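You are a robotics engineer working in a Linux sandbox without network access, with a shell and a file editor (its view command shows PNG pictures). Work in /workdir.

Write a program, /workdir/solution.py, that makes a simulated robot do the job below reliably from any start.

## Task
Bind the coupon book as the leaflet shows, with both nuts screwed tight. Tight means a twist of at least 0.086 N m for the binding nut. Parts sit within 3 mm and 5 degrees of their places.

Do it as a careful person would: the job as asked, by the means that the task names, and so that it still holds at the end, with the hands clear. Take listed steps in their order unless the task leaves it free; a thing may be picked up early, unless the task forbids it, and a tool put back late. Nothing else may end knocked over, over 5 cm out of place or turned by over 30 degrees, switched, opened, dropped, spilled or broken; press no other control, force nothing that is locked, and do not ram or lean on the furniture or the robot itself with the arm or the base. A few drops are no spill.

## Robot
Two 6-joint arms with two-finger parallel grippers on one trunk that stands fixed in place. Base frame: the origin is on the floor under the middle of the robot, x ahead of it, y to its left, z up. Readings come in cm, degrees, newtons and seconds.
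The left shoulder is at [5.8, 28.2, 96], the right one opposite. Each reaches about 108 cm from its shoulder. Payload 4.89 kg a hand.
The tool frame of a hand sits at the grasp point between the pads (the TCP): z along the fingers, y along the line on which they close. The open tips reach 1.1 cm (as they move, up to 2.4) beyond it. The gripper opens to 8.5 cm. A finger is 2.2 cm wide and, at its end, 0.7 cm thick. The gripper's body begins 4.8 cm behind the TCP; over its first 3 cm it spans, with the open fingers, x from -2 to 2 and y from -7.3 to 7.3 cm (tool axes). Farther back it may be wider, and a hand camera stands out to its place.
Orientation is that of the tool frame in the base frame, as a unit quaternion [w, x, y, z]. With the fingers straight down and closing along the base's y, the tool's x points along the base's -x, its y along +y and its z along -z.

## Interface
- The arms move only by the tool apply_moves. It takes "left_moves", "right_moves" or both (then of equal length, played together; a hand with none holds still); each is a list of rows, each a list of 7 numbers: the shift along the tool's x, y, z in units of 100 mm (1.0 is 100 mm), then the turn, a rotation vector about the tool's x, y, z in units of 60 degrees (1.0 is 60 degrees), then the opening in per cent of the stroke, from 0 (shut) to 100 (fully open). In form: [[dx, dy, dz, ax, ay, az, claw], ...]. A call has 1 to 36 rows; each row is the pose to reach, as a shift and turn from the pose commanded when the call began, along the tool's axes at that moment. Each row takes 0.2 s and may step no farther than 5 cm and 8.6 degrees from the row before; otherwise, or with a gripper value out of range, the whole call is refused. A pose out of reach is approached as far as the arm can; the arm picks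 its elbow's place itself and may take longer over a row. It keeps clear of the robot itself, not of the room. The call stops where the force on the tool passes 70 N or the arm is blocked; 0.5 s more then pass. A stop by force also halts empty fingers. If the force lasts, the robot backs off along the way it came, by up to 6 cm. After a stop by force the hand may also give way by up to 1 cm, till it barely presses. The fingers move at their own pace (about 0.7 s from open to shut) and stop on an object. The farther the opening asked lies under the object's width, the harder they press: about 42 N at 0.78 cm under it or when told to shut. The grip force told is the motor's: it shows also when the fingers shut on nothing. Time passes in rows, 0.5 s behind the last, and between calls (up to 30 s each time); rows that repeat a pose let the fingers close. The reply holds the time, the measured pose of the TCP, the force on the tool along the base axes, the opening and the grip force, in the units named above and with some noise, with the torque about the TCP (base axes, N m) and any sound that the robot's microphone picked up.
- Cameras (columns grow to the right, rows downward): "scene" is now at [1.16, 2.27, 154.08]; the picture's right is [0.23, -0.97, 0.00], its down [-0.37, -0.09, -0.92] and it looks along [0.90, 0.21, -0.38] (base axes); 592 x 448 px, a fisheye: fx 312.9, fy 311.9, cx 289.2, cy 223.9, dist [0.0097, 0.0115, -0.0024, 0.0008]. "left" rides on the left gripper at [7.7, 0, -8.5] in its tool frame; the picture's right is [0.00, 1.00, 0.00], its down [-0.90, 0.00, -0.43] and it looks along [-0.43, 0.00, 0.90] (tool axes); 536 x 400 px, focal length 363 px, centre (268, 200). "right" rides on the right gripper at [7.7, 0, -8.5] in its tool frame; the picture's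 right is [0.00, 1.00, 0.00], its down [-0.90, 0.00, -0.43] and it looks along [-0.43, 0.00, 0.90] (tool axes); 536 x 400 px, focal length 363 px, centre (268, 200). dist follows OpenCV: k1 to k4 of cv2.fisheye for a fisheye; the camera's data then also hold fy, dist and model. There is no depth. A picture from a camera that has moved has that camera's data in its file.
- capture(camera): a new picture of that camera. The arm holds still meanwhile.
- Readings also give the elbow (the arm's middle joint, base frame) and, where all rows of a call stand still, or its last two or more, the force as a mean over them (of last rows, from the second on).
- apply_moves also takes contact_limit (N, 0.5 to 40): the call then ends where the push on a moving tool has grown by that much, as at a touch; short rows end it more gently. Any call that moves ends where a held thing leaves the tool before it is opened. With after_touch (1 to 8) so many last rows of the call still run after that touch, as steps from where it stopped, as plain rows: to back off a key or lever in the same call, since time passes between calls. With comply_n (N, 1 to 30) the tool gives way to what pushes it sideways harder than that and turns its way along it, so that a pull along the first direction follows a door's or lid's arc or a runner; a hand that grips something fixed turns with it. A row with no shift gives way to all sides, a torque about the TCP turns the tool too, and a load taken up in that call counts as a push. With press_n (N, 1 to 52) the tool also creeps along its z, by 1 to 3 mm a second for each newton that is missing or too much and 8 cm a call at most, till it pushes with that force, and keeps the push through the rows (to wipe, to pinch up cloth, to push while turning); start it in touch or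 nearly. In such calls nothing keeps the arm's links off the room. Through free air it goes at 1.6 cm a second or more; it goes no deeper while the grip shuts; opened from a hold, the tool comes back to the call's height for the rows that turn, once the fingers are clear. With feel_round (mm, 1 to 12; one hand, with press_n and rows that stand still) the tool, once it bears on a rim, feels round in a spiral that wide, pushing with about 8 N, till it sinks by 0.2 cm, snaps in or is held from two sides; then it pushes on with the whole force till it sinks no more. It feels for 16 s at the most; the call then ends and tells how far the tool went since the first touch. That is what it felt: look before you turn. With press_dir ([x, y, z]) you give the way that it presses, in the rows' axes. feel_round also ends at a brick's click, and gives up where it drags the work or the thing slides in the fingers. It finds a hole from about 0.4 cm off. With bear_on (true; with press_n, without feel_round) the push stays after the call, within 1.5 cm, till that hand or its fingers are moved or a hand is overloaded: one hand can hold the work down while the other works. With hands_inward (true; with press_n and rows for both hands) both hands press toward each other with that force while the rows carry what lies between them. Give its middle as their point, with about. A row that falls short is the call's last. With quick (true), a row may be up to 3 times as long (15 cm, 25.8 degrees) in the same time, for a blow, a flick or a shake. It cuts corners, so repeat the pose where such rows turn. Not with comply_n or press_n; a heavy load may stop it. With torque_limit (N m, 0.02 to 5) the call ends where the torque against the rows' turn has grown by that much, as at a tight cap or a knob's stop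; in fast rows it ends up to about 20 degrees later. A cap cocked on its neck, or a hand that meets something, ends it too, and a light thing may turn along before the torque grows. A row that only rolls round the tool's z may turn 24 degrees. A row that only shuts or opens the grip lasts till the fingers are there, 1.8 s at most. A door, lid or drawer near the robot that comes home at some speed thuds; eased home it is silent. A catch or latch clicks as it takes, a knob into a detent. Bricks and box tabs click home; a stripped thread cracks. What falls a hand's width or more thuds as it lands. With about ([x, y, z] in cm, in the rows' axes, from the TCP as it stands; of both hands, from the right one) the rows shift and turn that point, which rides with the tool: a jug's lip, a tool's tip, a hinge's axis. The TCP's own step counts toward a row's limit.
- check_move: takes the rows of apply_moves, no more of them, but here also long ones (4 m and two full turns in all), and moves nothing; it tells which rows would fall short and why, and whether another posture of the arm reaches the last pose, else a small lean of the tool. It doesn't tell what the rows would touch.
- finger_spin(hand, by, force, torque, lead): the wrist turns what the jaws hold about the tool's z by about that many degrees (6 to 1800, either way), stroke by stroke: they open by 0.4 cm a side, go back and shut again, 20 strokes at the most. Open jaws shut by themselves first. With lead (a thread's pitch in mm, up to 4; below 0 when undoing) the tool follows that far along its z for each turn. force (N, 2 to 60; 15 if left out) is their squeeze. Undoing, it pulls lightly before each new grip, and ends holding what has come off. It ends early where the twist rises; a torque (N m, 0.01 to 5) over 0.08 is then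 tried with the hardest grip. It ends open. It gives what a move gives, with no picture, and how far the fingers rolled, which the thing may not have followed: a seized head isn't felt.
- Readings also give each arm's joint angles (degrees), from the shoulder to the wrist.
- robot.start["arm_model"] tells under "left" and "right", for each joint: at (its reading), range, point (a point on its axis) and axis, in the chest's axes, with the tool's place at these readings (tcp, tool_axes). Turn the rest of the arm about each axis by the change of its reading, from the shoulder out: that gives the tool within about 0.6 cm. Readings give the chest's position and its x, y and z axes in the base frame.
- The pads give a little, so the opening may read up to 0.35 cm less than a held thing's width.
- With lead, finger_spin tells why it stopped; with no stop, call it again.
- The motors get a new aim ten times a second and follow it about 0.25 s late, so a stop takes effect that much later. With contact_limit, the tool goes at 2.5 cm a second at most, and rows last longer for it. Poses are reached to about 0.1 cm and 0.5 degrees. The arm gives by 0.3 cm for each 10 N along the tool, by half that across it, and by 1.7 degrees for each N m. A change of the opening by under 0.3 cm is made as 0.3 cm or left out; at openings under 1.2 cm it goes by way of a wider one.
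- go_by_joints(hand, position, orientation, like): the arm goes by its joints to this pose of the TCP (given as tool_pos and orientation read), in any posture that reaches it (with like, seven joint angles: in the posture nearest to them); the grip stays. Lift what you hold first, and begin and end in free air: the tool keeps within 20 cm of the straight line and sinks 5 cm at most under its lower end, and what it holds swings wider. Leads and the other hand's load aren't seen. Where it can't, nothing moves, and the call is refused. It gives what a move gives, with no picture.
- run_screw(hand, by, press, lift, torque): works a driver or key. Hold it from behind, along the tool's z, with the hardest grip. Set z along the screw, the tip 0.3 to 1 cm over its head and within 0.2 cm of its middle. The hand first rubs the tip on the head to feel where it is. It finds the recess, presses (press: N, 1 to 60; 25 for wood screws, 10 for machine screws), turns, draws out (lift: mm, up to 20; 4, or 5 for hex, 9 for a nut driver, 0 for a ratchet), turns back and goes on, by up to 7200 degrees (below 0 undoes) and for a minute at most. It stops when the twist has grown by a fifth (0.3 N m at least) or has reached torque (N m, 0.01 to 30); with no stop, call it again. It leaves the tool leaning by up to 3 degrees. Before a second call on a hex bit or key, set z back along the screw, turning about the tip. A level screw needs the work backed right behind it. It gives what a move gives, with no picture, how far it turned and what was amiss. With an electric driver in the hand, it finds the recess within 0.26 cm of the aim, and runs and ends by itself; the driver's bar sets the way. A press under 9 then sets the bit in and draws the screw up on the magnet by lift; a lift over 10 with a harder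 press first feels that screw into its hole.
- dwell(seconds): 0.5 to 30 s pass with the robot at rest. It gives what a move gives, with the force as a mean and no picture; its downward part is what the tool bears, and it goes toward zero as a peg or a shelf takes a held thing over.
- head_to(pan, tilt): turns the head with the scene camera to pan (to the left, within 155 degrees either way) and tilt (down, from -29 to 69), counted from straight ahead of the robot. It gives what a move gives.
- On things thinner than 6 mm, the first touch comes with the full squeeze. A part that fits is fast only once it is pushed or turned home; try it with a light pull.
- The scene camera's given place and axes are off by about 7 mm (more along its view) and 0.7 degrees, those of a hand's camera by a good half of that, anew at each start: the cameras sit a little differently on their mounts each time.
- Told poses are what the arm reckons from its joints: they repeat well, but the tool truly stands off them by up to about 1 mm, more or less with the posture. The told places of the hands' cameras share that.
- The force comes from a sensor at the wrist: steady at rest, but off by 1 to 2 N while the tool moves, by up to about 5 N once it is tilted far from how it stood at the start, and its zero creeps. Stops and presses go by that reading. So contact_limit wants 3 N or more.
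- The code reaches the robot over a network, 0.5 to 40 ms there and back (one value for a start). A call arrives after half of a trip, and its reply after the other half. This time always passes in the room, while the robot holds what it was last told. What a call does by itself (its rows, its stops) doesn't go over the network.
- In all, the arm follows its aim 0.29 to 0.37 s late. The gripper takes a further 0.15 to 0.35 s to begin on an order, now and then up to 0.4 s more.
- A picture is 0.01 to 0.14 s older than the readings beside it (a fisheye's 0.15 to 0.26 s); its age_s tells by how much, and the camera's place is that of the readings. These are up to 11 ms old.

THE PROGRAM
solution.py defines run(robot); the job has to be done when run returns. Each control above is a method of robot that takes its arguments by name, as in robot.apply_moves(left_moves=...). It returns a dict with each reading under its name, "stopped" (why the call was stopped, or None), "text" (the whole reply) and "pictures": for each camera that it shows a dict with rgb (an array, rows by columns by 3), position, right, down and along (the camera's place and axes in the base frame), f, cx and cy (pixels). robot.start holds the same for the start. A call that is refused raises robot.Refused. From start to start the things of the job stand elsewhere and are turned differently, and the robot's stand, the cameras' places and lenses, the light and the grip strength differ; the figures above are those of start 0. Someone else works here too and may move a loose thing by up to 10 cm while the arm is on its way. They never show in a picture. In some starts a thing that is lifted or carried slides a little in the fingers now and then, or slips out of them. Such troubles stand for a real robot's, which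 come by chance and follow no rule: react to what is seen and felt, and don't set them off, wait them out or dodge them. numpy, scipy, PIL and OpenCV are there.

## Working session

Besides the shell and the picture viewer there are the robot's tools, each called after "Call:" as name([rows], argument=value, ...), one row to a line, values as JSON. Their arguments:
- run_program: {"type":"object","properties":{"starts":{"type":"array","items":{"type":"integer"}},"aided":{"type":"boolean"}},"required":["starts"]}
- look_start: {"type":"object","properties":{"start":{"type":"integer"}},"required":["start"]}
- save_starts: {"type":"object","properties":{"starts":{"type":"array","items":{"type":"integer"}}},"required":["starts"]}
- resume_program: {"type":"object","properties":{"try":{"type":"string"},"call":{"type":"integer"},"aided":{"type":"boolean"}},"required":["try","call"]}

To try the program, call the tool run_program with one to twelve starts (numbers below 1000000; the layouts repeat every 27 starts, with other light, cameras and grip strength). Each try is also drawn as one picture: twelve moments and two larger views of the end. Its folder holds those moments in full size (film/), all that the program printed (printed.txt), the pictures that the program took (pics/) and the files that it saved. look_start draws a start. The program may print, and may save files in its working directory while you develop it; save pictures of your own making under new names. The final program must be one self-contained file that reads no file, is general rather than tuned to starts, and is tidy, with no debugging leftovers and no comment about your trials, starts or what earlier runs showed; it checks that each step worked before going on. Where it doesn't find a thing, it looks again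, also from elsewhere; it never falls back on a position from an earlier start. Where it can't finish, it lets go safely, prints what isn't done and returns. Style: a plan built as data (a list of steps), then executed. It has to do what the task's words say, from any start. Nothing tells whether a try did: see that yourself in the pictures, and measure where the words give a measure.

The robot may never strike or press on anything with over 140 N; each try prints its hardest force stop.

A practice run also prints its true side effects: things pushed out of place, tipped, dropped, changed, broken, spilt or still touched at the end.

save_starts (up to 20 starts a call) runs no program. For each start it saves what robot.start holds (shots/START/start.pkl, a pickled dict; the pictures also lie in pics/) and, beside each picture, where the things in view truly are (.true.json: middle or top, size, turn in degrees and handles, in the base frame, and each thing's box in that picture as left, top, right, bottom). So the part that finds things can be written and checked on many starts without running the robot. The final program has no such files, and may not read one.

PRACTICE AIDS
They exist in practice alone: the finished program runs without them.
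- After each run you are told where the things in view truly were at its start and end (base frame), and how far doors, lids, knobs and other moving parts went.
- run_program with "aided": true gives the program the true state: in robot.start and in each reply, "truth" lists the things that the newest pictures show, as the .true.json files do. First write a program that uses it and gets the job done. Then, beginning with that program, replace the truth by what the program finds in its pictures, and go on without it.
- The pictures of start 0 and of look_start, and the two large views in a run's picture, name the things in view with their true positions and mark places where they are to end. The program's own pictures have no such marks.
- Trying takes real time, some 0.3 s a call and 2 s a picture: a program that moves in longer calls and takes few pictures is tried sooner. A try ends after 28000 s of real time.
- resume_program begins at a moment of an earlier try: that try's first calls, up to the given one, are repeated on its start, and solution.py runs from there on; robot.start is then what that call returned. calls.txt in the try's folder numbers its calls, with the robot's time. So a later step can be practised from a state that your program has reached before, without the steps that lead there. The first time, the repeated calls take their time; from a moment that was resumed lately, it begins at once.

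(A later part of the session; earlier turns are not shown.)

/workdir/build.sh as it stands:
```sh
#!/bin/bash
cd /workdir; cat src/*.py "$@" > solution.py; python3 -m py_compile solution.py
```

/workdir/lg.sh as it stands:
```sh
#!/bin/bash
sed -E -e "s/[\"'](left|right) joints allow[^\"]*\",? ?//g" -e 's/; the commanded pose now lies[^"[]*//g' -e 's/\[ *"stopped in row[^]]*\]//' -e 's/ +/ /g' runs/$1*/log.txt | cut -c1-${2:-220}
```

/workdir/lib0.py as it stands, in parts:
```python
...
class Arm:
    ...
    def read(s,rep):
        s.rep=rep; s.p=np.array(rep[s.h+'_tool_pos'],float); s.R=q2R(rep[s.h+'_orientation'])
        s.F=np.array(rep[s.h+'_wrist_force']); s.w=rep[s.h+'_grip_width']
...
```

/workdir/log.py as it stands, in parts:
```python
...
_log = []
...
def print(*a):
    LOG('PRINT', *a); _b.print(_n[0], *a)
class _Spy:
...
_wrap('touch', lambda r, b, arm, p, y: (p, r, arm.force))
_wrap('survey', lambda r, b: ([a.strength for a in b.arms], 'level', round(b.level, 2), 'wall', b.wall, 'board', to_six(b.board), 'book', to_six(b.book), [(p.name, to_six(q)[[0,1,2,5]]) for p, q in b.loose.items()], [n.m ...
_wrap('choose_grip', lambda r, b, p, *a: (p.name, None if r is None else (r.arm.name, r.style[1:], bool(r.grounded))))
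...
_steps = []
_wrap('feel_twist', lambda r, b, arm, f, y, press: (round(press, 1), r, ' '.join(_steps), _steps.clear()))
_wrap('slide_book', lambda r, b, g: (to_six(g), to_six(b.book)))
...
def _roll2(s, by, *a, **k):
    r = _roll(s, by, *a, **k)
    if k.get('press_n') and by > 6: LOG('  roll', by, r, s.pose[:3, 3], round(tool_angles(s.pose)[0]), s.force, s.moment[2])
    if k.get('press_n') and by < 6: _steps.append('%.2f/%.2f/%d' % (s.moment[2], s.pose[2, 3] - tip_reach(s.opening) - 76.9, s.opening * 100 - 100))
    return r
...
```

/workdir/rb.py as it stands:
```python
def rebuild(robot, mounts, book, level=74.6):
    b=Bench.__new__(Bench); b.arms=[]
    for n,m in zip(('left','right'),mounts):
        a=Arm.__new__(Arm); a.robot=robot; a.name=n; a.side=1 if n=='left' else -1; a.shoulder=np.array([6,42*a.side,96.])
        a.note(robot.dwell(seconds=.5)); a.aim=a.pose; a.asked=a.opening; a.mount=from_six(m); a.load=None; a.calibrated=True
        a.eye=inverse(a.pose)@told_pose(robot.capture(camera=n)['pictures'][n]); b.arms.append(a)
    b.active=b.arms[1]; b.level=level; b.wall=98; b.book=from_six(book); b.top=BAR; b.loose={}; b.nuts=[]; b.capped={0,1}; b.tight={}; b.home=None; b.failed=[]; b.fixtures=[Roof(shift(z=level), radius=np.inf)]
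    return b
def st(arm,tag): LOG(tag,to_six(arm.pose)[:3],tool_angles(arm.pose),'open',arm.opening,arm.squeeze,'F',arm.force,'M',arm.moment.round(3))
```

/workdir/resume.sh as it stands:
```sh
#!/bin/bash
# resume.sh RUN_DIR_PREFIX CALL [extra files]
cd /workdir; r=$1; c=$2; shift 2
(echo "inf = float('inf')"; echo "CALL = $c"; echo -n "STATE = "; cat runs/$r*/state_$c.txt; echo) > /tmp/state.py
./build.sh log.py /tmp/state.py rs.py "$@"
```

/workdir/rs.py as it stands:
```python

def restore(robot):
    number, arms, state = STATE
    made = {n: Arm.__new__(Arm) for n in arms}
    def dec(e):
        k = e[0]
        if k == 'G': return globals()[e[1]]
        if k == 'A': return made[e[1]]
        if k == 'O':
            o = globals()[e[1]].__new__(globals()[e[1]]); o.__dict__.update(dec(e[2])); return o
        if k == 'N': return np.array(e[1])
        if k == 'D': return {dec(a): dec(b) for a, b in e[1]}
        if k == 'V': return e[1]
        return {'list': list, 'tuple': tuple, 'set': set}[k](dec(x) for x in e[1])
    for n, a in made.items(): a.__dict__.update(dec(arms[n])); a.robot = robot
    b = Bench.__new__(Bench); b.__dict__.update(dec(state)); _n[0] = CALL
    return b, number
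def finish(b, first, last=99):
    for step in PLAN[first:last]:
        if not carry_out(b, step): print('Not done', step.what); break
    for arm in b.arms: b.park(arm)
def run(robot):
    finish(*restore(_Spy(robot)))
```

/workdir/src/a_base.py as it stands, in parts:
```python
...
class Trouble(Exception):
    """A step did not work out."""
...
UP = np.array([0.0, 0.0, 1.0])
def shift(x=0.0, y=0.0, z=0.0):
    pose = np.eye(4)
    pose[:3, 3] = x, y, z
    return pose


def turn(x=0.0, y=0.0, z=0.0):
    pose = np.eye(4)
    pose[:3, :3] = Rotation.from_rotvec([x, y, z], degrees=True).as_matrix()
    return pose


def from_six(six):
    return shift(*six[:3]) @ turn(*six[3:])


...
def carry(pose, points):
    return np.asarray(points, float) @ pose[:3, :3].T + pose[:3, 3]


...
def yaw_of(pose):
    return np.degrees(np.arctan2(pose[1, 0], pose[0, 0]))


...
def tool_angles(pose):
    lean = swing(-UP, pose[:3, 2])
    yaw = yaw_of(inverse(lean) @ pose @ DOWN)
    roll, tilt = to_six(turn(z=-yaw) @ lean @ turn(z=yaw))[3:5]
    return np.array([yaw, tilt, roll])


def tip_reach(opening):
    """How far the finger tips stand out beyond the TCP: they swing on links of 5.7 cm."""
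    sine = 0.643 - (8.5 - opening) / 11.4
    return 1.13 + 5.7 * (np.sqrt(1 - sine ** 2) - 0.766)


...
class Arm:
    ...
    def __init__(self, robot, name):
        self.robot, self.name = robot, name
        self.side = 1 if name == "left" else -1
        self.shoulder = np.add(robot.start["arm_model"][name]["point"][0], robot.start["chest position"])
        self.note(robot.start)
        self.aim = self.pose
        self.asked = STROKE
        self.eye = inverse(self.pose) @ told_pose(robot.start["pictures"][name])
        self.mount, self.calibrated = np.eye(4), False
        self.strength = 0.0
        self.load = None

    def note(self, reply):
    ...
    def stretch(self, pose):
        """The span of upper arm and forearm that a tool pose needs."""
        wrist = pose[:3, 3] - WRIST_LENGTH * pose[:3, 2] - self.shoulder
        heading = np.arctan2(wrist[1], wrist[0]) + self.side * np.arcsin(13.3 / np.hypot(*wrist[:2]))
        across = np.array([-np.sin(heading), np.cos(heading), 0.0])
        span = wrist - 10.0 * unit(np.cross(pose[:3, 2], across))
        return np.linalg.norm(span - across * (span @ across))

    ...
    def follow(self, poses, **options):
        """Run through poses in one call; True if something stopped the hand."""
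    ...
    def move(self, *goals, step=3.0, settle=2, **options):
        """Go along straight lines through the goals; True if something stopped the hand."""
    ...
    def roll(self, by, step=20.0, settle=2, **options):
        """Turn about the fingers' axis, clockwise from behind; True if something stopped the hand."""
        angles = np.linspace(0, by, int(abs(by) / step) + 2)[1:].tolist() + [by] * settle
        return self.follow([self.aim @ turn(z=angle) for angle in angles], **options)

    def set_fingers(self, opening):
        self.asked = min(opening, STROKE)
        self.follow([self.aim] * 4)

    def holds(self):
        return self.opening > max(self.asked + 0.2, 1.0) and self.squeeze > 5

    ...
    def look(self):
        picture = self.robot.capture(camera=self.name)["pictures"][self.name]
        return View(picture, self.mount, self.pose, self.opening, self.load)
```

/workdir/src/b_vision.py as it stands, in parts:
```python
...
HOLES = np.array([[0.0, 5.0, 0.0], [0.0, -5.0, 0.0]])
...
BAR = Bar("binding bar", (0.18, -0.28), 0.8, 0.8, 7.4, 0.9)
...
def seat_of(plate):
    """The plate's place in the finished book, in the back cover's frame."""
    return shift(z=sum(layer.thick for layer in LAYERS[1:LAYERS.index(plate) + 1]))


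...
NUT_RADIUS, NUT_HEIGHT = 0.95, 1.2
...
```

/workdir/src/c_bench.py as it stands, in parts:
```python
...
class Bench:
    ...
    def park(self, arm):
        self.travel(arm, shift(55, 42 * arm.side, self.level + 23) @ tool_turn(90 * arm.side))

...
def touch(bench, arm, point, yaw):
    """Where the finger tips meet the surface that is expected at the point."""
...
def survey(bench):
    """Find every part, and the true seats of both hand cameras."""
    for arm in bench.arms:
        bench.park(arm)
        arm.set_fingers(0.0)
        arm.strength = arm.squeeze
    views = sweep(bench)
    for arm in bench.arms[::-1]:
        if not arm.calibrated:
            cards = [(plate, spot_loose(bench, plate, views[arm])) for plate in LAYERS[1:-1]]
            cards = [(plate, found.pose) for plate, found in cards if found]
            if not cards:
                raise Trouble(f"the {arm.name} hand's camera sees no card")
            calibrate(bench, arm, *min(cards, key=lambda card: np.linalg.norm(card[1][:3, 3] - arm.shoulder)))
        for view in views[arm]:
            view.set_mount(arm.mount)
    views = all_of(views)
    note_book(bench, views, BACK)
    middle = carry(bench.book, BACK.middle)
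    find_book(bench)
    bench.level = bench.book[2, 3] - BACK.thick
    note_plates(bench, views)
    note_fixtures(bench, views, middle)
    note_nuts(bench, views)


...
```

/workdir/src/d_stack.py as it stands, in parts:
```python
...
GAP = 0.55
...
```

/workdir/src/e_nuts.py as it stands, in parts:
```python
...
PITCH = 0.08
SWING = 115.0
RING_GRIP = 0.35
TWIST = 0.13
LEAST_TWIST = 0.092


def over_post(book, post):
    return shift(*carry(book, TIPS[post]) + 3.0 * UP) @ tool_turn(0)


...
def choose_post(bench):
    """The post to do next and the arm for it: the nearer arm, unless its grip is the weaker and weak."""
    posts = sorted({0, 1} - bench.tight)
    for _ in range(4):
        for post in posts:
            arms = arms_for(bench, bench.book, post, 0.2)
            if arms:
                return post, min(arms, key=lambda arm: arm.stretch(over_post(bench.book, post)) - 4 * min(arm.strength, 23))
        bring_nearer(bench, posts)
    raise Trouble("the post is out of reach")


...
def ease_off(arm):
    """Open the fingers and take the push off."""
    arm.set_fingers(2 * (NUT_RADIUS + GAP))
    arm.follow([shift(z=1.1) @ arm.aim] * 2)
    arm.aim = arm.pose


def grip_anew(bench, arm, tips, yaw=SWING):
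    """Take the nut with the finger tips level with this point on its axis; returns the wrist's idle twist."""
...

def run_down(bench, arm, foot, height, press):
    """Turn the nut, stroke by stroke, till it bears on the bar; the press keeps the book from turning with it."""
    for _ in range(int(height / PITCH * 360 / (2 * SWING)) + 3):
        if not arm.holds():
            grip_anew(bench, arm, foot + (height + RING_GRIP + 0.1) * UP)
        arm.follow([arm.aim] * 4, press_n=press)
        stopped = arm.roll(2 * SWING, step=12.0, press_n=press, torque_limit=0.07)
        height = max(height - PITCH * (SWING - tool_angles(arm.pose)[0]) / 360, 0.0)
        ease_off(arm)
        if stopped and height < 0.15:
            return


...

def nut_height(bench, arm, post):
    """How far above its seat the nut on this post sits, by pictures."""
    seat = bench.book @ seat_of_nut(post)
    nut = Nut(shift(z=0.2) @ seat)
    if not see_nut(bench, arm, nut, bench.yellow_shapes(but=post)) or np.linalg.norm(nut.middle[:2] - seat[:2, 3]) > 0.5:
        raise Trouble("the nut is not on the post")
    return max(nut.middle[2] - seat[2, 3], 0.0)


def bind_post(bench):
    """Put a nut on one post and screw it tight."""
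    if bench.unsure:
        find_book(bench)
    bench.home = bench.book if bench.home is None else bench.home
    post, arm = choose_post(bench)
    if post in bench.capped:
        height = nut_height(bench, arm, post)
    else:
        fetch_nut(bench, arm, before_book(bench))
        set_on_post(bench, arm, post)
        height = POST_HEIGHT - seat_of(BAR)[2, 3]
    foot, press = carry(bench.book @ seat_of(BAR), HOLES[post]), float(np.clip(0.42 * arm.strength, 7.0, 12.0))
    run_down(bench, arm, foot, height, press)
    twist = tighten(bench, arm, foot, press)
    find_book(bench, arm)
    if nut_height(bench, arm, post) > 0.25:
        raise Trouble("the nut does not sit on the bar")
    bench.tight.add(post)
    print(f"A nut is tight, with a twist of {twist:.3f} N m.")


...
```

```bash
cd /workdir && cat > x7.py <<'EOF'
def tr(rep):
    T=rep['truth']; T=T['things'] if isinstance(T,dict) else T
    nuts=[t for t in T if 'nut' in t['name'] and t['centre'][2]>77]; bk=[t for t in T if 'bar' in t['name']]
    if not nuts or not bk: return 999,999
    return round((nuts[0]['yaw']-bk[0]['yaw']+180)%360-180,1), round(bk[0]['yaw'],1)
def run(robot):
    robot=_Spy(robot); b,_=restore(robot); L,R=b.arms; R.note(robot.dwell(seconds=.5)); R.aim=R.pose; b.active=R; R.asked=2*(NUT_RADIUS+GAP)
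    b.book=from_six([85.76,-14.86,74.81,0,0,-.5]); b.capped={0}; b.nuts=[]
    foot=np.array([85.8,-9.86,76.82]); R.move(shift(z=1.2)@R.aim,settle=0)
    yaw=SWING
    def stroke(P,yaw,way,n,h=0.38):
        z=grip_anew(b,R,foot+h*UP,yaw); R.look(); g0=R.pose[2,3]-tip_reach(R.opening)-foot[2]
        R.follow([R.aim]*4,press_n=P)
        out=['yaw %d idle %.3f sq %.1f start %.2f %.2f %s'%(yaw,z,R.squeeze,g0,R.pose[2,3]-tip_reach(R.opening)-foot[2],tr(R.reply))]
        for k in range(n):
            R.roll(way,settle=3,press_n=P); gap=R.pose[2,3]-tip_reach(R.opening)-foot[2]
            out.append('%.2f/%.2f/%d/%.1f:%g'%(R.moment[2]-z,gap,R.opening*100-100,R.force[2],tr(R.reply)[0]))
            if gap<0.06: break
        print('P',P,' '.join(out),'end',tr(R.reply),round(tool_angles(R.pose)[0]))
        y=tool_angles(R.aim)[0]; ease_off(R); return y,k+1
    for P in (7.2,5.5,4.0):
        left=17
        while left>0:
            yaw,k=stroke(P,yaw,3.,left); left-=k
    left=25
    while left>0:
        yaw,k=stroke(5.5,yaw,-3.,left); left-=k
    R.move(shift(z=5)@R.aim)
EOF
./resume.sh 025_start96 169 x7.py
```

```text
(no output)
```

Call:
resume_program(try="025_start96", call=267, aided=true)

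```text
start 96: the program ran to its end; ended at 694 s after 134 calls; force stops 0; side effects: none; picture: runs/026_start96/film.png
truly, at the start (base frame, cm): blue coupon middle [81.3, 6.7, 75.6], turned -90.0 degrees; green coupon middle [72.4, -36.3, 75.6], turned -90.0 degrees; yellow coupon middle [72.5, 6.7, 75.6], turned -90.0 degrees; pink coupon middle [81.2, -36.3, 75.6], turned -90.0 degrees; front cover middle [90.5, 6.7, 75.6], turned -90.0 degrees; binding bar middle [93.7, -33.9, 75.0], turned -168.0 degrees; binding nut middle [66.9, -10.9, 74.9], turned 71.0 degrees; back cover middle [83.7, -14.8, 76.0], turned -90.0 degrees; brown work board middle [83.7, -14.8, 74.7], turned -90.0 degrees
truly, at the end (base frame, cm): blue coupon middle [83.9, -14.9, 75.0], turned -89.0 degrees; green coupon middle [83.9, -14.9, 75.2], turned -89.0 degrees; yellow coupon middle [83.8, -14.9, 75.4], turned -89.0 degrees; pink coupon middle [83.9, -14.9, 75.6], turned -89.0 degrees; front cover middle [84.3, -14.9, 75.8], turned -89.0 degrees; binding bar middle [85.9, -14.9, 76.4], turned 91.0 degrees; binding nut middle [85.8, -9.9, 77.5], turned -125.0 degrees; binding nut middle [93.7, -22.4, 75.2], turned -99.0 degrees; back cover middle [83.9, -14.9, 76.0], turned -89.0 degrees; brown work board middle [83.7, -14.8, 74.7], turned -90.0 degrees; coupon book leaflet middle [113.7, -14.1, 87.3], turned -87.0 degrees
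187 P 7.2 yaw 115 idle 0.010 sq 20.9 start 0.39 0.36 (140.0, 90.0) 0.06/0.33/80/6.4:137 0.07/0.32/80/7.6:134 0.06/0.34/80/6.6:132 0.07/0.32/80/6.6:130 0.08/0.31/80/6.4:127 0.06/0.23/80/7.2:126 0.07/0.19/80/8.1:126 0.09/0.14/84/7.1:126 0.07/0.10/84/7.0:125 0.06/0.07/88/6.5:125 0.04/0.02/88/6.4:125 end (125.0, 90.0) 82
198 P 7.2 yaw 82 idle 0.005 sq 20.7 start 0.35 0.29 (125.0, 90.0) 0.05/0.25/88/6.8:125 0.01/0.20/88/8.3:125 0.01/0.13/84/7.4:125 -0.01/0.08/84/7.1:125 -0.01/0.03/84/6.2:125 end (125.0, 90.0) 67
205 P 7.2 yaw 67 idle 0.005 sq 20.3 start 0.40 0.35 (126.0, 90.0) -0.04/0.32/80/8.3:126 end (126.0, 90.0) 64
221 P 5.5 yaw 63 idle 0.005 sq 21.0 start 0.34 0.34 (125.0, 90.0) -0.01/0.31/80/5.5:125 0.06/0.30/80/4.4:125 0.07/0.27/80/6.0:125 0.10/0.25/76/5.4:124 0.07/0.23/80/5.8:123 0.08/0.20/80/4.2:122 0.08/0.16/84/4.7:122 0.07/0.13/84/4.9:122 0.07/0.10/84/5.5:122 0.07/0.06/88/4.8:122 end (122.0, 90.0) 34
234 P 5.5 yaw 33 idle 0.010 sq 20.3 start 0.38 0.37 (122.0, 90.0) 0.05/0.34/88/5.5:122 0.03/0.32/88/6.3:122 0.01/0.28/84/4.5:122 -0.01/0.23/84/4.5:122 -0.03/0.16/84/7.3:122 -0.03/0.12/80/4.2:122 -0.03/0.12/76/5.2:122 end (122.0, 90.0) 13
254 P 4.0 yaw 12 idle 0.010 sq 20.4 start 0.35 0.35 (122.0, 90.0) 0.06/0.33/80/5.0:122 0.08/0.31/80/3.7:122 0.08/0.30/80/3.3:121 0.08/0.28/80/4.3:120 0.08/0.23/80/3.8:120 0.09/0.22/84/3.6:120 0.07/0.20/84/4.6:119 0.07/0.23/88/3.8:119 0.07/0.20/88/3.7:119 0.04/0.15/88/4.3:119 0.02/0.12/88/4.8:119 0.00/0.11/84/3.1:119 0.01/0.10/84/3.7:119 -0.02/0.06/84/3.6:119 end (119.0, 90.0) -29
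263 P 4.0 yaw -28 idle 0.010 sq 20.7 start 0.41 0.41 (119.0, 90.0) -0.01/0.37/80/4.6:119 -0.02/0.35/80/4.4:119 0.06/0.33/80/4.4:119 end (119.0, 90.0) -38
280 P 5.5 yaw -37 idle 0.015 sq 20.3 start 0.40 0.39 (119.0, 90.0) -0.06/0.37/80/6.0:119 -0.07/0.34/80/4.4:120 -0.06/0.32/80/4.1:121 -0.06/0.28/80/5.9:121 -0.06/0.27/84/6.2:122 -0.07/0.24/84/6.0:122 -0.03/0.18/88/5.4:122 -0.03/0.14/88/4.6:122 -0.03/0.13/88/4.8:122 0.04/0.09/88/4.3:122 -0.03/0.02/84/4.4:122 end (122.0, 91.0) -5
300 P 5.5 yaw -5 idle 0.005 sq 20.9 start 0.40 0.40 (122.0, 91.0) 0.01/0.36/84/6.5:122 0.04/0.34/84/6.8:122 0.04/0.30/80/6.4:122 0.08/0.26/80/5.5:122 -0.01/0.23/80/5.9:122 -0.04/0.18/80/6.2:123 -0.04/0.16/76/4.0:124 -0.03/0.15/76/6.1:126 -0.03/0.14/76/4.1:129 -0.04/0.13/76/6.1:132 -0.03/0.13/76/5.7:135 -0.03/0.13/76/5.7:138 -0.03/0.12/76/5.4:140 -0.03/0.11/76/6.6:144 end (144.0, 91.0) 37
```

```bash
cd /workdir; for s in 81 86 107 87 90 97 91 84; do echo "== $s";  ./lg.sh 025_start$s 400 | grep "feel_twist\|roll 230.0 True" | sed -e 's/np.float64//; s/np.True_/T/; s/np.False_/F/' | cut -c1-250; done; grep -n "finger_spin" x*.py rb.py lib0.py | cut -c1-220; grep -l finger_spin runs/*/calls.txt
```

```text
== 81
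288 roll 230.0 True [ 89.67 -13.95 79.87] -6 [0.4 0.6 1.6] -0.05
310 feel_twist 12.0 ((0.15666666666666668), T) 0.04/0.31/84 0.04/0.31/84 0.05/0.30/80 0.05/0.29/80 0.08/0.29/80 0.07/0.28/80 0.08/0.28/80 0.10/0.28/80 0.12/0.27/80 0.16/0.28/84 0.19/0.26/84 None
== 86
281 roll 230.0 True [88.39 5.2 79.72] -57 [-0.5 0.7 1.3] -0.05
303 feel_twist 10.8 ((0.13166666666666668), T) 0.04/0.29/80 0.04/0.27/80 0.05/0.26/80 0.05/0.27/80 0.07/0.27/80 0.06/0.26/80 0.08/0.25/80 0.11/0.24/80 0.11/0.23/80 0.12/0.22/80 0.10/0.18/80 0.16/0.17/77 None
408 roll 230.0 True [88.32 -4.78 79.88] -72 [0.9 0.6 0.2] -0.08
424 feel_twist 8.4 ((0.14), T) 0.04/0.31/83 0.05/0.31/83 0.07/0.31/83 0.09/0.31/83 0.13/0.31/83 0.17/0.30/83 None
== 107
303 roll 230.0 True [90.77 -9.95 79.74] -68 [-0.5 -0.8 1.6] -0.04
320 feel_twist 12.0 ((0.13166666666666668), T) -0.01/0.21/81 0.06/0.20/81 0.00/0.18/81 0.07/0.18/81 0.10/0.17/81 0.13/0.17/81 0.18/0.16/81 None
415 roll 230.0 True [87.08 -1.9 79.81] -77 [ 0.2 -1.5 0.1] -0.04
434 feel_twist 12.0 ((0.165), T) 0.11/0.22/89 0.15/0.22/89 0.08/0.19/89 0.05/0.15/84 -0.02/0.12/81 0.03/0.08/76 0.12/0.06/81 0.18/0.06/81 0.18/0.05/81 None
== 87
300 roll 230.0 True [85.91 5.06 79.48] -70 [ 0.1 -0.4 0.9] -0.06
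322 feel_twist 10.8 ((0.13333333333333333), T) 0.06/0.40/88 0.08/0.39/88 0.07/0.39/88 0.06/0.36/88 0.06/0.30/88 0.04/0.25/84 0.04/0.19/81 0.05/0.14/81 0.06/0.12/81 0.12/0.10/77 0.12/0.09/77 0.16/0.08/77 None
427 roll 230.0 True [85.82 -5.06 79.41] -106 [-0.2 1.1 0.2] -0.04
448 feel_twist 10.2 ((0.1366666666666667), T) 0.01/0.24/84 -0.02/0.20/81 0.04/0.17/81 0.04/0.16/81 0.04/0.15/81 0.08/0.14/81 0.07/0.13/81 0.10/0.12/81 0.11/0.12/81 0.14/0.10/77 0.16/0.08/77 None
== 90
246 roll 230.0 True [90.78 -9.86 79.8 ] -69 [-1.2 0.8 1.3] -0.01
261 feel_twist 11.0 ((0.14166666666666666), T) 0.09/0.25/81 0.13/0.25/81 0.14/0.25/81 0.15/0.25/81 0.18/0.24/81 None
383 roll 230.0 True [ 91.2 -19.88 79.77] -74 [-1.2 0.5 0.9] -0.01
403 feel_twist 11.0 ((0.14333333333333334), T) 0.14/0.30/89 0.13/0.30/89 0.15/0.30/89 0.13/0.27/89 0.09/0.24/84 0.07/0.21/81 0.07/0.17/81 0.15/0.14/81 0.19/0.13/81 0.21/0.13/81 None
== 97
254 roll 230.0 True [90.88 -9.97 79.85] -65 [ 0.2 -0.6 1.9] -0.09
273 feel_twist 9.8 ((0.135), T) 0.01/0.31/80 0.03/0.30/80 0.04/0.29/80 0.05/0.28/80 0.05/0.28/80 0.08/0.27/80 0.08/0.27/80 0.12/0.25/80 0.13/0.25/80 None
395 roll 230.0 True [ 90.67 -19.96 79.7 ] -81 [-1.4 -0.2 2.3] -0.1
415 feel_twist 9.8 ((0.13499999999999998), T) 0.05/0.31/88 0.08/0.31/88 0.09/0.31/88 0.07/0.29/88 0.03/0.26/84 0.02/0.22/84 -0.01/0.19/80 0.06/0.16/80 0.09/0.17/80 0.12/0.16/80 None
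== 91
244 roll 230.0 True [85.78 -9.96 79.85] -59 [ 0.1 -0.1 0.6] -0.04
262 feel_twist 11.6 ((0.14333333333333334), T) 0.06/0.21/83 0.06/0.21/83 0.07/0.21/83 0.09/0.21/83 0.12/0.21/83 0.14/0.21/83 0.16/0.20/83 0.19/0.20/83 None
366 roll 230.0 True [ 85.7 -20. 79.7] -74 [-0.6 -0.5 0.9] -0.06
383 feel_twist 11.6 ((0.14), T) 0.05/0.19/80 0.08/0.18/80 0.08/0.18/80 0.10/0.17/80 0.13/0.17/80 0.15/0.16/80 0.17/0.16/80 None
== 84
260 roll 230.0 True [80.69 -0.08 79.89] -59 [0.2 1.6 1. ] -0.07
279 feel_twist 10.6 ((0.13333333333333333), T) 0.03/0.31/80 0.04/0.30/80 0.05/0.30/80 0.05/0.29/80 0.08/0.28/80 0.07/0.28/80 0.11/0.29/80 0.12/0.28/80 0.14/0.27/80 None
365 roll 230.0 True [80.83 -9.9 79.67] -104 [-0.4 0.1 0.6] -0.05
386 feel_twist 11.5 ((0.14500000000000002), T) 0.01/0.33/83 0.02/0.29/80 0.04/0.25/80 0.05/0.24/80 0.06/0.24/80 -0.01/0.21/80 0.08/0.21/80 0.08/0.20/80 0.12/0.19/80 0.13/0.18/80 0.17/0.17/80 None
x3.py:37:        R.note(robot.finger_spin(hand='right',by=360,force=15,torque=.05,lead=1.0)); R.aim=R.pose; st(R,'spin'); LOG('off',(R.pose@held)[:3,3]-tip); R.look()
runs/012_start4/calls.txt
runs/013_start4/calls.txt
runs/014_start4/calls.txt
runs/015_start4/calls.txt
runs/016_start4/calls.txt
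```

```bash
cd /workdir && for r in 012 013 014 015 016; do echo "== $r"; grep -n "finger_spin" runs/${r}_start4/solution.py | cut -c1-200; cat runs/${r}_start4/log.txt 2>/dev/null | grep -i -A1 "finger_spin" | cut -c1-520 | tail -12; done
```

```text
== 012
1216:        R.note(robot.finger_spin(hand='right',by=360,force=15,torque=.05,lead=1.0)); R.aim=R.pose; st(R,'spin'); LOG('off',(R.pose@held)[:3,3]-tip); R.look()
30   reply finger_spin 357.8 None ['fingers rolled: 360.0', 'strokes: 3']
30 spin [ 80.71 -14.79  79.98] [-89.68  -0.08   0.24] open 2.75 0.0 F [-0.2  0.  -0.2] M [ 0.   -0.02  0.01]
--
32   reply finger_spin 386.1 None ['fingers rolled: 360.0', 'strokes: 3']
32 spin [ 80.74 -14.71  79.92] [-89.51  -0.49   0.48] open 2.75 0.1 F [-0.1 -0.1 -0.3] M [ 0.02 -0.01  0.01]
--
34   reply finger_spin 415.3 None ['fingers rolled: 360.0', 'strokes: 3']
34 spin [ 80.7  -14.74  79.84] [-89.84  -0.08   0.08] open 2.75 0.1 F [-0.3 -0.5 -0.4] M [ 0.07 -0.03  0.01]
== 013
== 014
== 015
== 016
```

```bash
cd /workdir && cat > x8.py <<'EOF'
def tr(rep):
    T=rep['truth']; T=T['things'] if isinstance(T,dict) else T
    nuts=[t for t in T if 'nut' in t['name'] and t['centre'][2]>77]; bk=[t for t in T if 'bar' in t['name']]
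    if not nuts or not bk: return 999,999
    return round((nuts[0]['yaw']-bk[0]['yaw']+180)%360-180,1), round(bk[0]['yaw'],1)
def run(robot):
    robot=_Spy(robot); b,_=restore(robot); L,R=b.arms; R.note(robot.dwell(seconds=.5)); R.aim=R.pose; b.active=R; R.asked=2*(NUT_RADIUS+GAP)
    b.book=from_six([85.76,-14.86,74.81,0,0,-.5]); b.capped={0}; b.nuts=[]
    foot=np.array([85.8,-9.86,76.82]); R.move(shift(z=1.2)@R.aim,settle=0); R.look(); R.follow([R.aim])
    gap=lambda: R.pose[2,3]-tip_reach(R.opening)-foot[2]
    def start(h=0.38,lead=4):
        n,k=tr(R.reply); yaw=(n+k-90-68+lead-70)%45+70
        z=grip_anew(b,R,foot+h*UP,yaw); return z,yaw,tr(R.reply)
    def report(name,z,yaw,t0,st):
        print(name,'stop',st,'turned %.0f'%(yaw-tool_angles(R.pose)[0]),'M %.2f gap %.2f op %.2f sq %.1f Fz %.1f'%(R.moment[2]-z,gap(),R.opening,R.squeeze,R.force[2]),t0,'->',tr(R.reply))
    def stroke(P,by,step,limit=None,h=0.38):
        z,yaw,t0=start(h); R.follow([R.aim]*4,press_n=P)
        st=R.roll(by,step=step,settle=0,press_n=P,**({'torque_limit':limit} if limit else {}))
        report('P %.1f step %d limit %s'%(P,step,limit),z,yaw,t0,st); ease_off(R)
    for limit in (0.07,0.09,0.10,0.11,0.12,0.13): stroke(5.0,28,3,limit)
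    for limit in (0.11,0.13,None): stroke(5.0,35,12,limit)
    for limit in (None,None): stroke(5.0,46,23.5,limit)
    for _ in range(2):
        z,yaw,t0=start(); R.follow([R.aim]*4,press_n=6.)
        try: st=R.follow([R.aim@turn(z=50)]*2,quick=True); report('quick',z,yaw,t0,st)
        except Trouble as e: print(e)
        ease_off(R)
    for _ in range(2): stroke(12.0,35,12,None,h=0.1)
    z,yaw,t0=start(0.15); R.note(robot.finger_spin(hand='right',by=60,force=60,torque=.12)); R.aim=R.pose; report('spin',z,yaw,t0,R.reply['stopped']); print(R.reply['text'][-600:])
    R.asked=3.; R.move(shift(z=5)@R.aim)
EOF
./resume.sh 025_start96 169 x8.py
```

```text
(no output)
```

Call:
resume_program(try="025_start96", call=267, aided=true)

```text
start 96: the program ran to its end; ended at 670 s after 105 calls; force stops 0; side effects: none; picture: runs/027_start96/film.png
truly, at the start (base frame, cm): blue coupon middle [81.3, 6.7, 75.6], turned -90.0 degrees; green coupon middle [72.4, -36.3, 75.6], turned -90.0 degrees; yellow coupon middle [72.5, 6.7, 75.6], turned -90.0 degrees; pink coupon middle [81.2, -36.3, 75.6], turned -90.0 degrees; front cover middle [90.5, 6.7, 75.6], turned -90.0 degrees; binding bar middle [93.7, -33.9, 75.0], turned -168.0 degrees; binding nut middle [66.9, -10.9, 74.9], turned 71.0 degrees; back cover middle [83.7, -14.8, 76.0], turned -90.0 degrees; brown work board middle [83.7, -14.8, 74.7], turned -90.0 degrees
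truly, at the end (base frame, cm): blue coupon middle [83.5, -4.6, 75.0], turned 141.0 degrees; green coupon middle [83.6, -4.6, 75.2], turned 141.0 degrees; yellow coupon middle [83.6, -4.5, 75.4], turned 141.0 degrees; pink coupon middle [83.5, -4.6, 75.6], turned 141.0 degrees; front cover middle [83.4, -4.9, 75.8], turned 141.0 degrees; binding bar middle [82.3, -6.2, 76.4], turned -39.0 degrees; binding nut middle [86.2, -9.3, 77.5], turned 77.0 degrees; back cover middle [83.6, -4.6, 76.0], turned 141.0 degrees; brown work board middle [83.7, -14.8, 74.7], turned -90.0 degrees; coupon book leaflet middle [113.7, -14.1, 87.3], turned -87.0 degrees
178 P 5.0 step 3 limit 0.07 stop True turned 2 M -0.06 gap 0.32 op 1.80 sq 21.0 Fz -0.5 (140.0, 90.0) -> (139.0, 91.0)
184 P 5.0 step 3 limit 0.09 stop True turned 4 M -0.06 gap 0.34 op 1.80 sq 21.5 Fz -0.4 (139.0, 91.0) -> (138.0, 92.0)
190 P 5.0 step 3 limit 0.1 stop True turned 4 M -0.05 gap 0.29 op 1.80 sq 20.9 Fz 0.0 (138.0, 92.0) -> (136.0, 94.0)
196 P 5.0 step 3 limit 0.11 stop True turned 5 M -0.06 gap 0.33 op 1.80 sq 20.8 Fz -0.1 (136.0, 94.0) -> (134.0, 95.0)
202 P 5.0 step 3 limit 0.12 stop True turned 4 M -0.03 gap 0.29 op 1.80 sq 20.7 Fz -0.5 (134.0, 95.0) -> (133.0, 96.0)
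208 P 5.0 step 3 limit 0.13 stop True turned 5 M -0.03 gap 0.31 op 1.80 sq 21.0 Fz -0.7 (133.0, 96.0) -> (132.0, 97.0)
214 P 5.0 step 12 limit 0.11 stop True turned 8 M -0.01 gap 0.32 op 1.80 sq 20.8 Fz -0.8 (132.0, 97.0) -> (121.0, 104.0)
220 P 5.0 step 12 limit 0.13 stop True turned 7 M -0.02 gap 0.29 op 1.80 sq 20.1 Fz -0.7 (121.0, 104.0) -> (119.0, 103.0)
227 P 5.0 step 12 limit None stop False turned 35 M 0.14 gap 0.26 op 1.76 sq 20.4 Fz 5.3 (119.0, 103.0) -> (118.0, 77.0)
234 P 5.0 step 23 limit None stop False turned 46 M 0.14 gap 0.30 op 1.80 sq 20.8 Fz 4.4 (119.0, 77.0) -> (118.0, 39.0)
241 P 5.0 step 23 limit None stop False turned 46 M 0.16 gap 0.34 op 1.80 sq 20.6 Fz 3.7 (118.0, 39.0) -> (118.0, 1.0)
248 a move was refused: row 1 steps farther than a row can; nothing moved
254 a move was refused: row 1 steps farther than a row can; nothing moved
260 P 12.0 step 12 limit None stop False turned 34 M 0.16 gap 0.01 op 1.84 sq 20.7 Fz 12.2 (119.0, 0.0) -> (118.0, -15.0)
267 P 12.0 step 12 limit None stop False turned 35 M 0.10 gap 0.01 op 1.88 sq 20.7 Fz 10.8 (118.0, -15.0) -> (117.0, -23.0)
273 spin stop the twist at the wrist rose to the torque asked for turned 21 M -0.01 gap 0.28 op 2.81 sq 0.0 Fz -0.9 (117.0, -24.0) -> (116.0, -39.0)
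273 74.1]
left_elbow: [7.81, 41.79, 138.5]
right_tool_pos: [85.82, -9.91, 79.5]
right_orientation: [0.001, -0.454, 0.891, 0.001]
right_wrist_force: [0.7, 0.3, -0.9]
right_mean force: [0.75, 0.31, -0.89]
right_moment: [-0.04, 0.1, 0.01]
right_grip_width: 2.81
right_grasp_force: 0.0
right_joint angles: [12.9, 62.3, 0.0, 45.6, 108.0, 89.9, -41.1]
right_elbow: [42.5, -32.9, 115.69]
chest position: [0.01, -0.02, 96.02]
chest axes: [[1.0, 0.0, 0.0], [0.0, 1.0, 0.0], [0.0, 0.0, 1.0]]
head pan, tilt: [-33.8, 49.2]
fingers rolled: 19.0
strokes: 2
stopped: the twist at the wrist rose to the torque asked for
```

```bash
cd /workdir; cut -c1-260 runs/027_start96/log.txt | sed -n 1,40p; sed -n 268,330p runs/027_start96/calls.txt | tr '\n' ';'
```

```text
170   reply dwell 509.4  []
176 grip_anew [85.8  -9.86 77.2 ] [85.84 -9.84 79.65] 1.8 0.015
178   reply apply_moves 518.3 stopped in row 3 (right hand): the torque grew by the amount asked; the commanded pose is now the measured one []
178   roll 28 True [85.83 -9.82 79.6 ] 73 [-0.9 -0.3 -0.5] -0.04
178 PRINT P 5.0 step 3 limit 0.07 stop True turned 2 M -0.06 gap 0.32 op 1.80 sq 21.0 Fz -0.5 (140.0, 90.0) -> (139.0, 91.0)
182 grip_anew [85.8  -9.86 77.2 ] [85.81 -9.84 79.7 ] 1.8 0.01
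184   reply apply_moves 527.1 stopped in row 4 (right hand): the torque grew by the amount asked; the commanded pose is now the measured one []
184   roll 28 True [85.82 -9.83 79.62] 72 [-0.4 -1.  -0.4] -0.05
184 PRINT P 5.0 step 3 limit 0.09 stop True turned 4 M -0.06 gap 0.34 op 1.80 sq 21.5 Fz -0.4 (139.0, 91.0) -> (138.0, 92.0)
188 grip_anew [85.8  -9.86 77.2 ] [85.83 -9.83 79.63] 1.8 0.01
190   reply apply_moves 536.0 stopped in row 4 (right hand): the torque grew by the amount asked; the commanded pose is now the measured one []
190   roll 28 True [85.82 -9.81 79.57] 72 [ 0.6 -0.7  0. ] -0.04
190 PRINT P 5.0 step 3 limit 0.1 stop True turned 4 M -0.05 gap 0.29 op 1.80 sq 20.9 Fz 0.0 (138.0, 92.0) -> (136.0, 94.0)
194 grip_anew [85.8  -9.86 77.2 ] [85.76 -9.9  79.67] 1.8 0.005
196   reply apply_moves 545.2 stopped in row 4 (right hand): the torque grew by the amount asked; the commanded pose is now the measured one []
196   roll 28 True [85.74 -9.89 79.61] 71 [-0.9 -0.7 -0.1] -0.05
196 PRINT P 5.0 step 3 limit 0.11 stop True turned 5 M -0.06 gap 0.33 op 1.80 sq 20.8 Fz -0.1 (136.0, 94.0) -> (134.0, 95.0)
200 grip_anew [85.8  -9.86 77.2 ] [85.8  -9.88 79.63] 1.8 0.01
202   reply apply_moves 554.1 stopped in row 4 (right hand): the torque grew by the amount asked; the commanded pose is now the measured one []
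202   roll 28 True [85.79 -9.88 79.57] 71 [-0.6  0.5 -0.5] -0.02
202 PRINT P 5.0 step 3 limit 0.12 stop True turned 4 M -0.03 gap 0.29 op 1.80 sq 20.7 Fz -0.5 (134.0, 95.0) -> (133.0, 96.0)
206 grip_anew [85.8  -9.86 77.2 ] [85.79 -9.9  79.65] 1.8 0.005
208   reply apply_moves 563.2 stopped in row 4 (right hand): the torque grew by the amount asked; the commanded pose is now the measured one []
208   roll 28 True [85.78 -9.87 79.59] 70 [-0.7  0.5 -0.7] -0.03
208 PRINT P 5.0 step 3 limit 0.13 stop True turned 5 M -0.03 gap 0.31 op 1.80 sq 21.0 Fz -0.7 (133.0, 96.0) -> (132.0, 97.0)
212 grip_anew [85.8  -9.86 77.2 ] [85.78 -9.85 79.69] 1.8 0.01
214   reply apply_moves 572.2 stopped in row 3 (right hand): the torque grew by the amount asked; the commanded pose is now the measured one []
214   roll 35 True [85.78 -9.85 79.6 ] 67 [-0.3 -0.7 -0.8] 0.0
214 PRINT P 5.0 step 12 limit 0.11 stop True turned 8 M -0.01 gap 0.32 op 1.80 sq 20.8 Fz -0.8 (132.0, 97.0) -> (121.0, 104.0)
218 grip_anew [85.8  -9.86 77.2 ] [85.8  -9.86 79.65] 1.8 0.01
220   reply apply_moves 581.1 stopped in row 3 (right hand): the torque grew by the amount asked; the commanded pose is now the measured one []
220   roll 35 True [85.8  -9.88 79.57] 64 [-0.8 -1.2 -0.7] -0.01
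220 PRINT P 5.0 step 12 limit 0.13 stop True turned 7 M -0.02 gap 0.29 op 1.80 sq 20.1 Fz -0.7 (121.0, 104.0) -> (119.0, 103.0)
225 grip_anew [85.8  -9.86 77.2 ] [85.83 -9.88 79.64] 1.8 0.01
227   roll 35 False [85.81 -9.81 79.54] 78 [-4.1  0.1  5.3] 0.15
227 PRINT P 5.0 step 12 limit None stop False turned 35 M 0.14 gap 0.26 op 1.76 sq 20.4 Fz 5.3 (119.0, 103.0) -> (118.0, 77.0)
232 grip_anew [85.8  -9.86 77.2 ] [85.76 -9.83 79.68] 1.8 0.01
234   roll 46 False [85.75 -9.7  79.58] 40 [-1.6  2.4  4.4] 0.15
234 PRINT P 5.0 step 23 limit None stop False turned 46 M 0.14 gap 0.30 op 1.80 sq 20.8 Fz 4.4 (119.0, 77.0) -> (118.0, 39.0)
239 grip_anew [85.8  -9.86 77.2 ] [85.79 -9.82 79.68] 1.8 0.015
268 509.4 s dwell;269 510.2 s apply_moves;270 510.3 s capture;271 511.1 s apply_moves;272 512.6 s apply_moves;273 514.0 s apply_moves;274 515.8 s apply_moves;275 517.2 s apply_moves;276 518.3 s apply_moves;277 519.9 s apply_moves;278 520.9 s apply_moves;279 522.6 s apply_moves;280 524.6 s apply_moves;281 526.0 s apply_moves;282 527.1 s apply_moves;283 529.0 s apply_moves;284 530.0 s apply_moves;285 531.6 s apply_moves;286 533.5 s apply_moves;287 534.9 s apply_moves;288 536.0 s apply_moves;289 537.9 s apply_moves;290 538.9 s apply_moves;291 540.5 s apply_moves;292 542.5 s apply_moves;293 544.0 s apply_moves;294 545.2 s apply_moves;295 547.0 s apply_moves;296 548.0 s apply_moves;297 549.6 s apply_moves;298 551.5 s apply_moves;299 552.9 s apply_moves;300 554.1 s apply_moves;301 555.9 s apply_moves;302 556.9 s apply_moves;303 558.6 s apply_moves;304 560.6 s apply_moves;305 562.0 s apply_moves;306 563.2 s apply_moves;307 565.1 s apply_moves;308 566.1 s apply_moves;309 567.7 s apply_moves;310 569.7 s apply_moves;311 571.2 s apply_moves;312 572.2 s apply_moves;313 574.0 s apply_moves;314 575.0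 s apply_moves;315 576.6 s apply_moves;316 578.7 s apply_moves;317 580.1 s apply_moves;318 581.1 s apply_moves;319 582.7 s apply_moves;320 583.7 s apply_moves;321 585.0 s apply_moves;322 586.6 s apply_moves;323 588.4 s apply_moves;324 589.8 s apply_moves;325 591.1 s apply_moves;326 593.3 s apply_moves;327 594.3 s apply_moves;328 595.2 s apply_moves;329 596.6 s apply_moves;330 598.4 s apply_moves;
```

```bash
cd /workdir && python3 - <<'EOF'
def sub(f,a,b,n=1):
    s=open(f).read(); assert s.count(a)>=1,(f,a); open(f,'w').write(s.replace(a,b) if n==0 else s.replace(a,b,n))
A='src/a_base.py'; C='src/c_bench.py'; E='src/e_nuts.py'
s=open(E).read()
i=s.index('def run_down('); j=s.index('def nut_height(')
s=s[:i]+'''def run_down(bench, arm, foot, height):
    """Turn the nut, stroke by stroke, till it bears on the bar; the press keeps the book from turning with it."""
    for _ in range(int(height / PITCH * 360 / (2 * SWING)) + 3):
        if not arm.holds():
            grip_anew(bench, arm, foot + (height + RING_GRIP + 0.1) * UP)
        arm.follow([arm.aim] * 4, press_n=PRESS)
        stopped = arm.roll(2 * SWING, step=12.0, press_n=PRESS, torque_limit=0.07)
        height = max(height - PITCH * (SWING - tool_angles(arm.pose)[0]) / 360, 0.0)
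        ease_off(arm)
        if stopped and height < 0.15:
            return


def feel_twist(bench, arm, foot, yaw):
    """Turn the nut by its knurled ring in brisk steps; returns the greatest twist felt.

    The stroke ends before slipping fingers reach the bar, whose drag would be felt as twist.
    """
    idle, press, greatest = grip_anew(bench, arm, foot + RING_GRIP * UP, yaw), PRESS - 1.0, 0.0
    arm.follow([arm.aim] * 4, press_n=press)
    for _ in range(6):
        arm.roll(12.0, settle=0, press_n=press)
        twist, clearance = arm.moment[2] - idle, arm.pose[2, 3] - tip_reach(arm.opening) - foot[2]
        if clearance > 0.05:
            greatest = max(greatest, twist)
        if greatest >= TWIST or clearance < 0.16:
            break
        press += 1.5 * (twist > 0.08)
    ease_off(arm)
    return greatest


def tighten(bench, arm, foot):
    """Returns the twist reached; weak fingers slip short of the full one and work the nut on in several strokes."""
    foot = np.r_[foot[:2], touch(bench, arm, foot, (yaw_of(bench.book) + 90) % 180 - 90)[2]]
    arm.move(shift(z=1.2) @ arm.aim, settle=0)
    reached, needed = 0.0, TWIST
    for _ in range(14):
        yaw = tool_angles(arm.aim)[0]
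        reached = max(reached, feel_twist(bench, arm, foot, yaw if yaw > -45 else SWING))
        if reached >= needed:
            return reached
        if reached > 0.07:
            needed = max(needed - 0.005, LEAST_TWIST)
    raise Trouble("the nut does not get tight")


'''+s[j:]
open(E,'w').write(s)
sub(E,'''RING_GRIP = 0.35
TWIST = 0.13
LEAST_TWIST = 0.092
''','''RING_GRIP = 0.38
PRESS = 7.0
TWIST = 0.135
LEAST_TWIST = 0.1
''')
sub(E,'''    foot, press = carry(bench.book @ seat_of(BAR), HOLES[post]), float(np.clip(0.42 * arm.strength, 7.0, 12.0))
    run_down(bench, arm, foot, height, press)
    twist = tighten(bench, arm, foot, press)
''','''    foot = carry(bench.book @ seat_of(BAR), HOLES[post])
    run_down(bench, arm, foot, height)
    twist = tighten(bench, arm, foot)
''')
sub(E,'''(height + RING_GRIP + 0.1)''','''(height + RING_GRIP + 0.07)''')
sub(E,'''    """The post to do next and the arm for it: the nearer arm, unless its grip is the weaker and weak."""''','''    """The post to do next and the arm that reaches it best."""''')
sub(E,'''arm.stretch(over_post(bench.book, post)) - 4 * min(arm.strength, 23))''','''arm.stretch(over_post(bench.book, post)))''')
sub(A,'''        self.strength = 0.0
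''','')
sub(C,'''        bench.park(arm)
        arm.set_fingers(0.0)
        arm.strength = arm.squeeze
''','''        bench.park(arm)
''')
sub('log.py','''[a.strength for a in b.arms], ''','')
sub('log.py','''lambda r, b, arm, f, y, press: (round(press, 1), r, ''','''lambda r, b, arm, f, y: (round(y), round(r, 3), ''')
sub('log.py','''k.get('press_n') and by > 6''','''k.get('press_n') and by > 30''')
sub('log.py','''k.get('press_n') and by < 6: _steps.append('%.2f/%.2f/%d' % (s.moment[2], s.pose[2, 3] - tip_reach(s.opening) - 76.9, s.opening * 100 - 100))''','''k.get('press_n') and by < 30: _steps.append('%.2f/%.2f/%d/%.0f' % (s.moment[2], s.pose[2, 3] - tip_reach(s.opening) - 76.82, s.opening * 100 - 100, s.force[2]))''')
EOF
cat > x9.py <<'EOF'
def tr(rep):
    T=rep['truth']; T=T['things'] if isinstance(T,dict) else T
    nuts=[t for t in T if 'nut' in t['name'] and t['centre'][2]>77]; bk=[t for t in T if 'bar' in t['name']]
    if not nuts or not bk: return 999,999
    return round((nuts[0]['yaw']-bk[0]['yaw']+180)%360-180,1), round(bk[0]['yaw'],1)
def run(robot):
    robot=_Spy(robot); b,_=restore(robot); L,R=b.arms; R.note(robot.dwell(seconds=.5)); R.aim=R.pose; b.active=R; R.asked=2*(NUT_RADIUS+GAP)
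    b.book=from_six([85.76,-14.86,74.81,0,0,-.5]); b.capped={0}; b.nuts=[]
    foot=np.array([85.8,-9.86,76.82]); R.move(shift(z=1.2)@R.aim,settle=0); R.look(); R.follow([R.aim])
    for y0 in (115,100,85):
        yaw=y0
        for k in range(6):
            t0=tr(R.reply); t=feel_twist(b,R,foot,yaw); print(_log[-1][:200],t0,tr(R.reply))
            yaw=tool_angles(R.aim)[0]; yaw=yaw if yaw>-45 else SWING
            if t>=TWIST: break
        for k in range(3):
            n,kk=tr(R.reply)
            if n>136 or y0==85: break
            z=grip_anew(b,R,foot+.38*UP,(n+kk-90-68-4)%45); R.follow([R.aim]*4,press_n=7.); out=[]
            for q in range(2):
                R.roll(-12.,settle=0,press_n=7.); out.append('%.2f %s'%(R.moment[2]-z,tr(R.reply)))
            print('undo',out); ease_off(R); _steps.clear()
    R.asked=3.; R.move(shift(z=5)@R.aim)
EOF
./resume.sh 025_start96 169 x9.py
```

```text
(no output)
```

Call:
resume_program(try="025_start96", call=267, aided=true)

```text
start 96: the program ran to its end; ended at 620 s after 85 calls; force stops 0; side effects: none; picture: runs/028_start96/film.png
truly, at the start (base frame, cm): blue coupon middle [81.3, 6.7, 75.6], turned -90.0 degrees; green coupon middle [72.4, -36.3, 75.6], turned -90.0 degrees; yellow coupon middle [72.5, 6.7, 75.6], turned -90.0 degrees; pink coupon middle [81.2, -36.3, 75.6], turned -90.0 degrees; front cover middle [90.5, 6.7, 75.6], turned -90.0 degrees; binding bar middle [93.7, -33.9, 75.0], turned -168.0 degrees; binding nut middle [66.9, -10.9, 74.9], turned 71.0 degrees; back cover middle [83.7, -14.8, 76.0], turned -90.0 degrees; brown work board middle [83.7, -14.8, 74.7], turned -90.0 degrees
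truly, at the end (base frame, cm): blue coupon middle [82.3, -14.0, 75.0], turned -105.0 degrees; green coupon middle [82.3, -14.0, 75.2], turned -105.0 degrees; yellow coupon middle [82.3, -14.0, 75.4], turned -105.0 degrees; pink coupon middle [82.4, -14.0, 75.6], turned -105.0 degrees; front cover middle [82.8, -14.1, 75.8], turned -105.0 degrees; binding bar middle [84.3, -14.6, 76.4], turned 75.0 degrees; binding nut middle [85.7, -9.7, 77.5], turned -163.0 degrees; binding nut middle [93.7, -22.4, 75.2], turned -99.0 degrees; back cover middle [82.4, -14.0, 76.0], turned -106.0 degrees; brown work board middle [83.7, -14.8, 74.7], turned -90.0 degrees; coupon book leaflet middle [113.7, -14.1, 87.3], turned -87.0 degrees
182 182 feel_twist 115 0.125 0.14/0.34/80/5 0.14/0.31/80/6 0.07/0.16/88/5 None (139.0, 90.0) (122.0, 90.0)
190 190 feel_twist 79 0.14 0.03/0.30/84/3 0.05/0.20/80/3 0.15/0.11/80/4 None (122.0, 90.0) (119.0, 90.0)
196 undo ['-0.15 (123.0, 90.0)', '-0.09 (134.0, 90.0)']
204 undo ['-0.08 (140.0, 90.0)', '-0.06 (152.0, 90.0)']
215 215 feel_twist 100 0.12 0.01/0.23/76/4 0.11/0.19/80/5 0.13/0.15/80/6 None (152.0, 90.0) (134.0, 90.0)
221 221 feel_twist 64 0.165 0.17/0.29/80/6 None (134.0, 90.0) (125.0, 90.0)
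227 undo ['-0.10 (130.0, 90.0)', '-0.08 (142.0, 90.0)']
238 238 feel_twist 85 0.125 0.10/0.21/80/3 0.14/0.19/80/6 0.13/0.11/80/6 None (142.0, 90.0) (125.0, 90.0)
245 245 feel_twist 49 0.095 0.10/0.26/88/4 0.02/0.16/84/6 None (125.0, 90.0) (124.0, 90.0)
253 253 feel_twist 25 0.135 0.06/0.19/80/5 0.12/0.23/80/6 0.15/0.12/80/6 None (124.0, 90.0) (122.0, 75.0)
```

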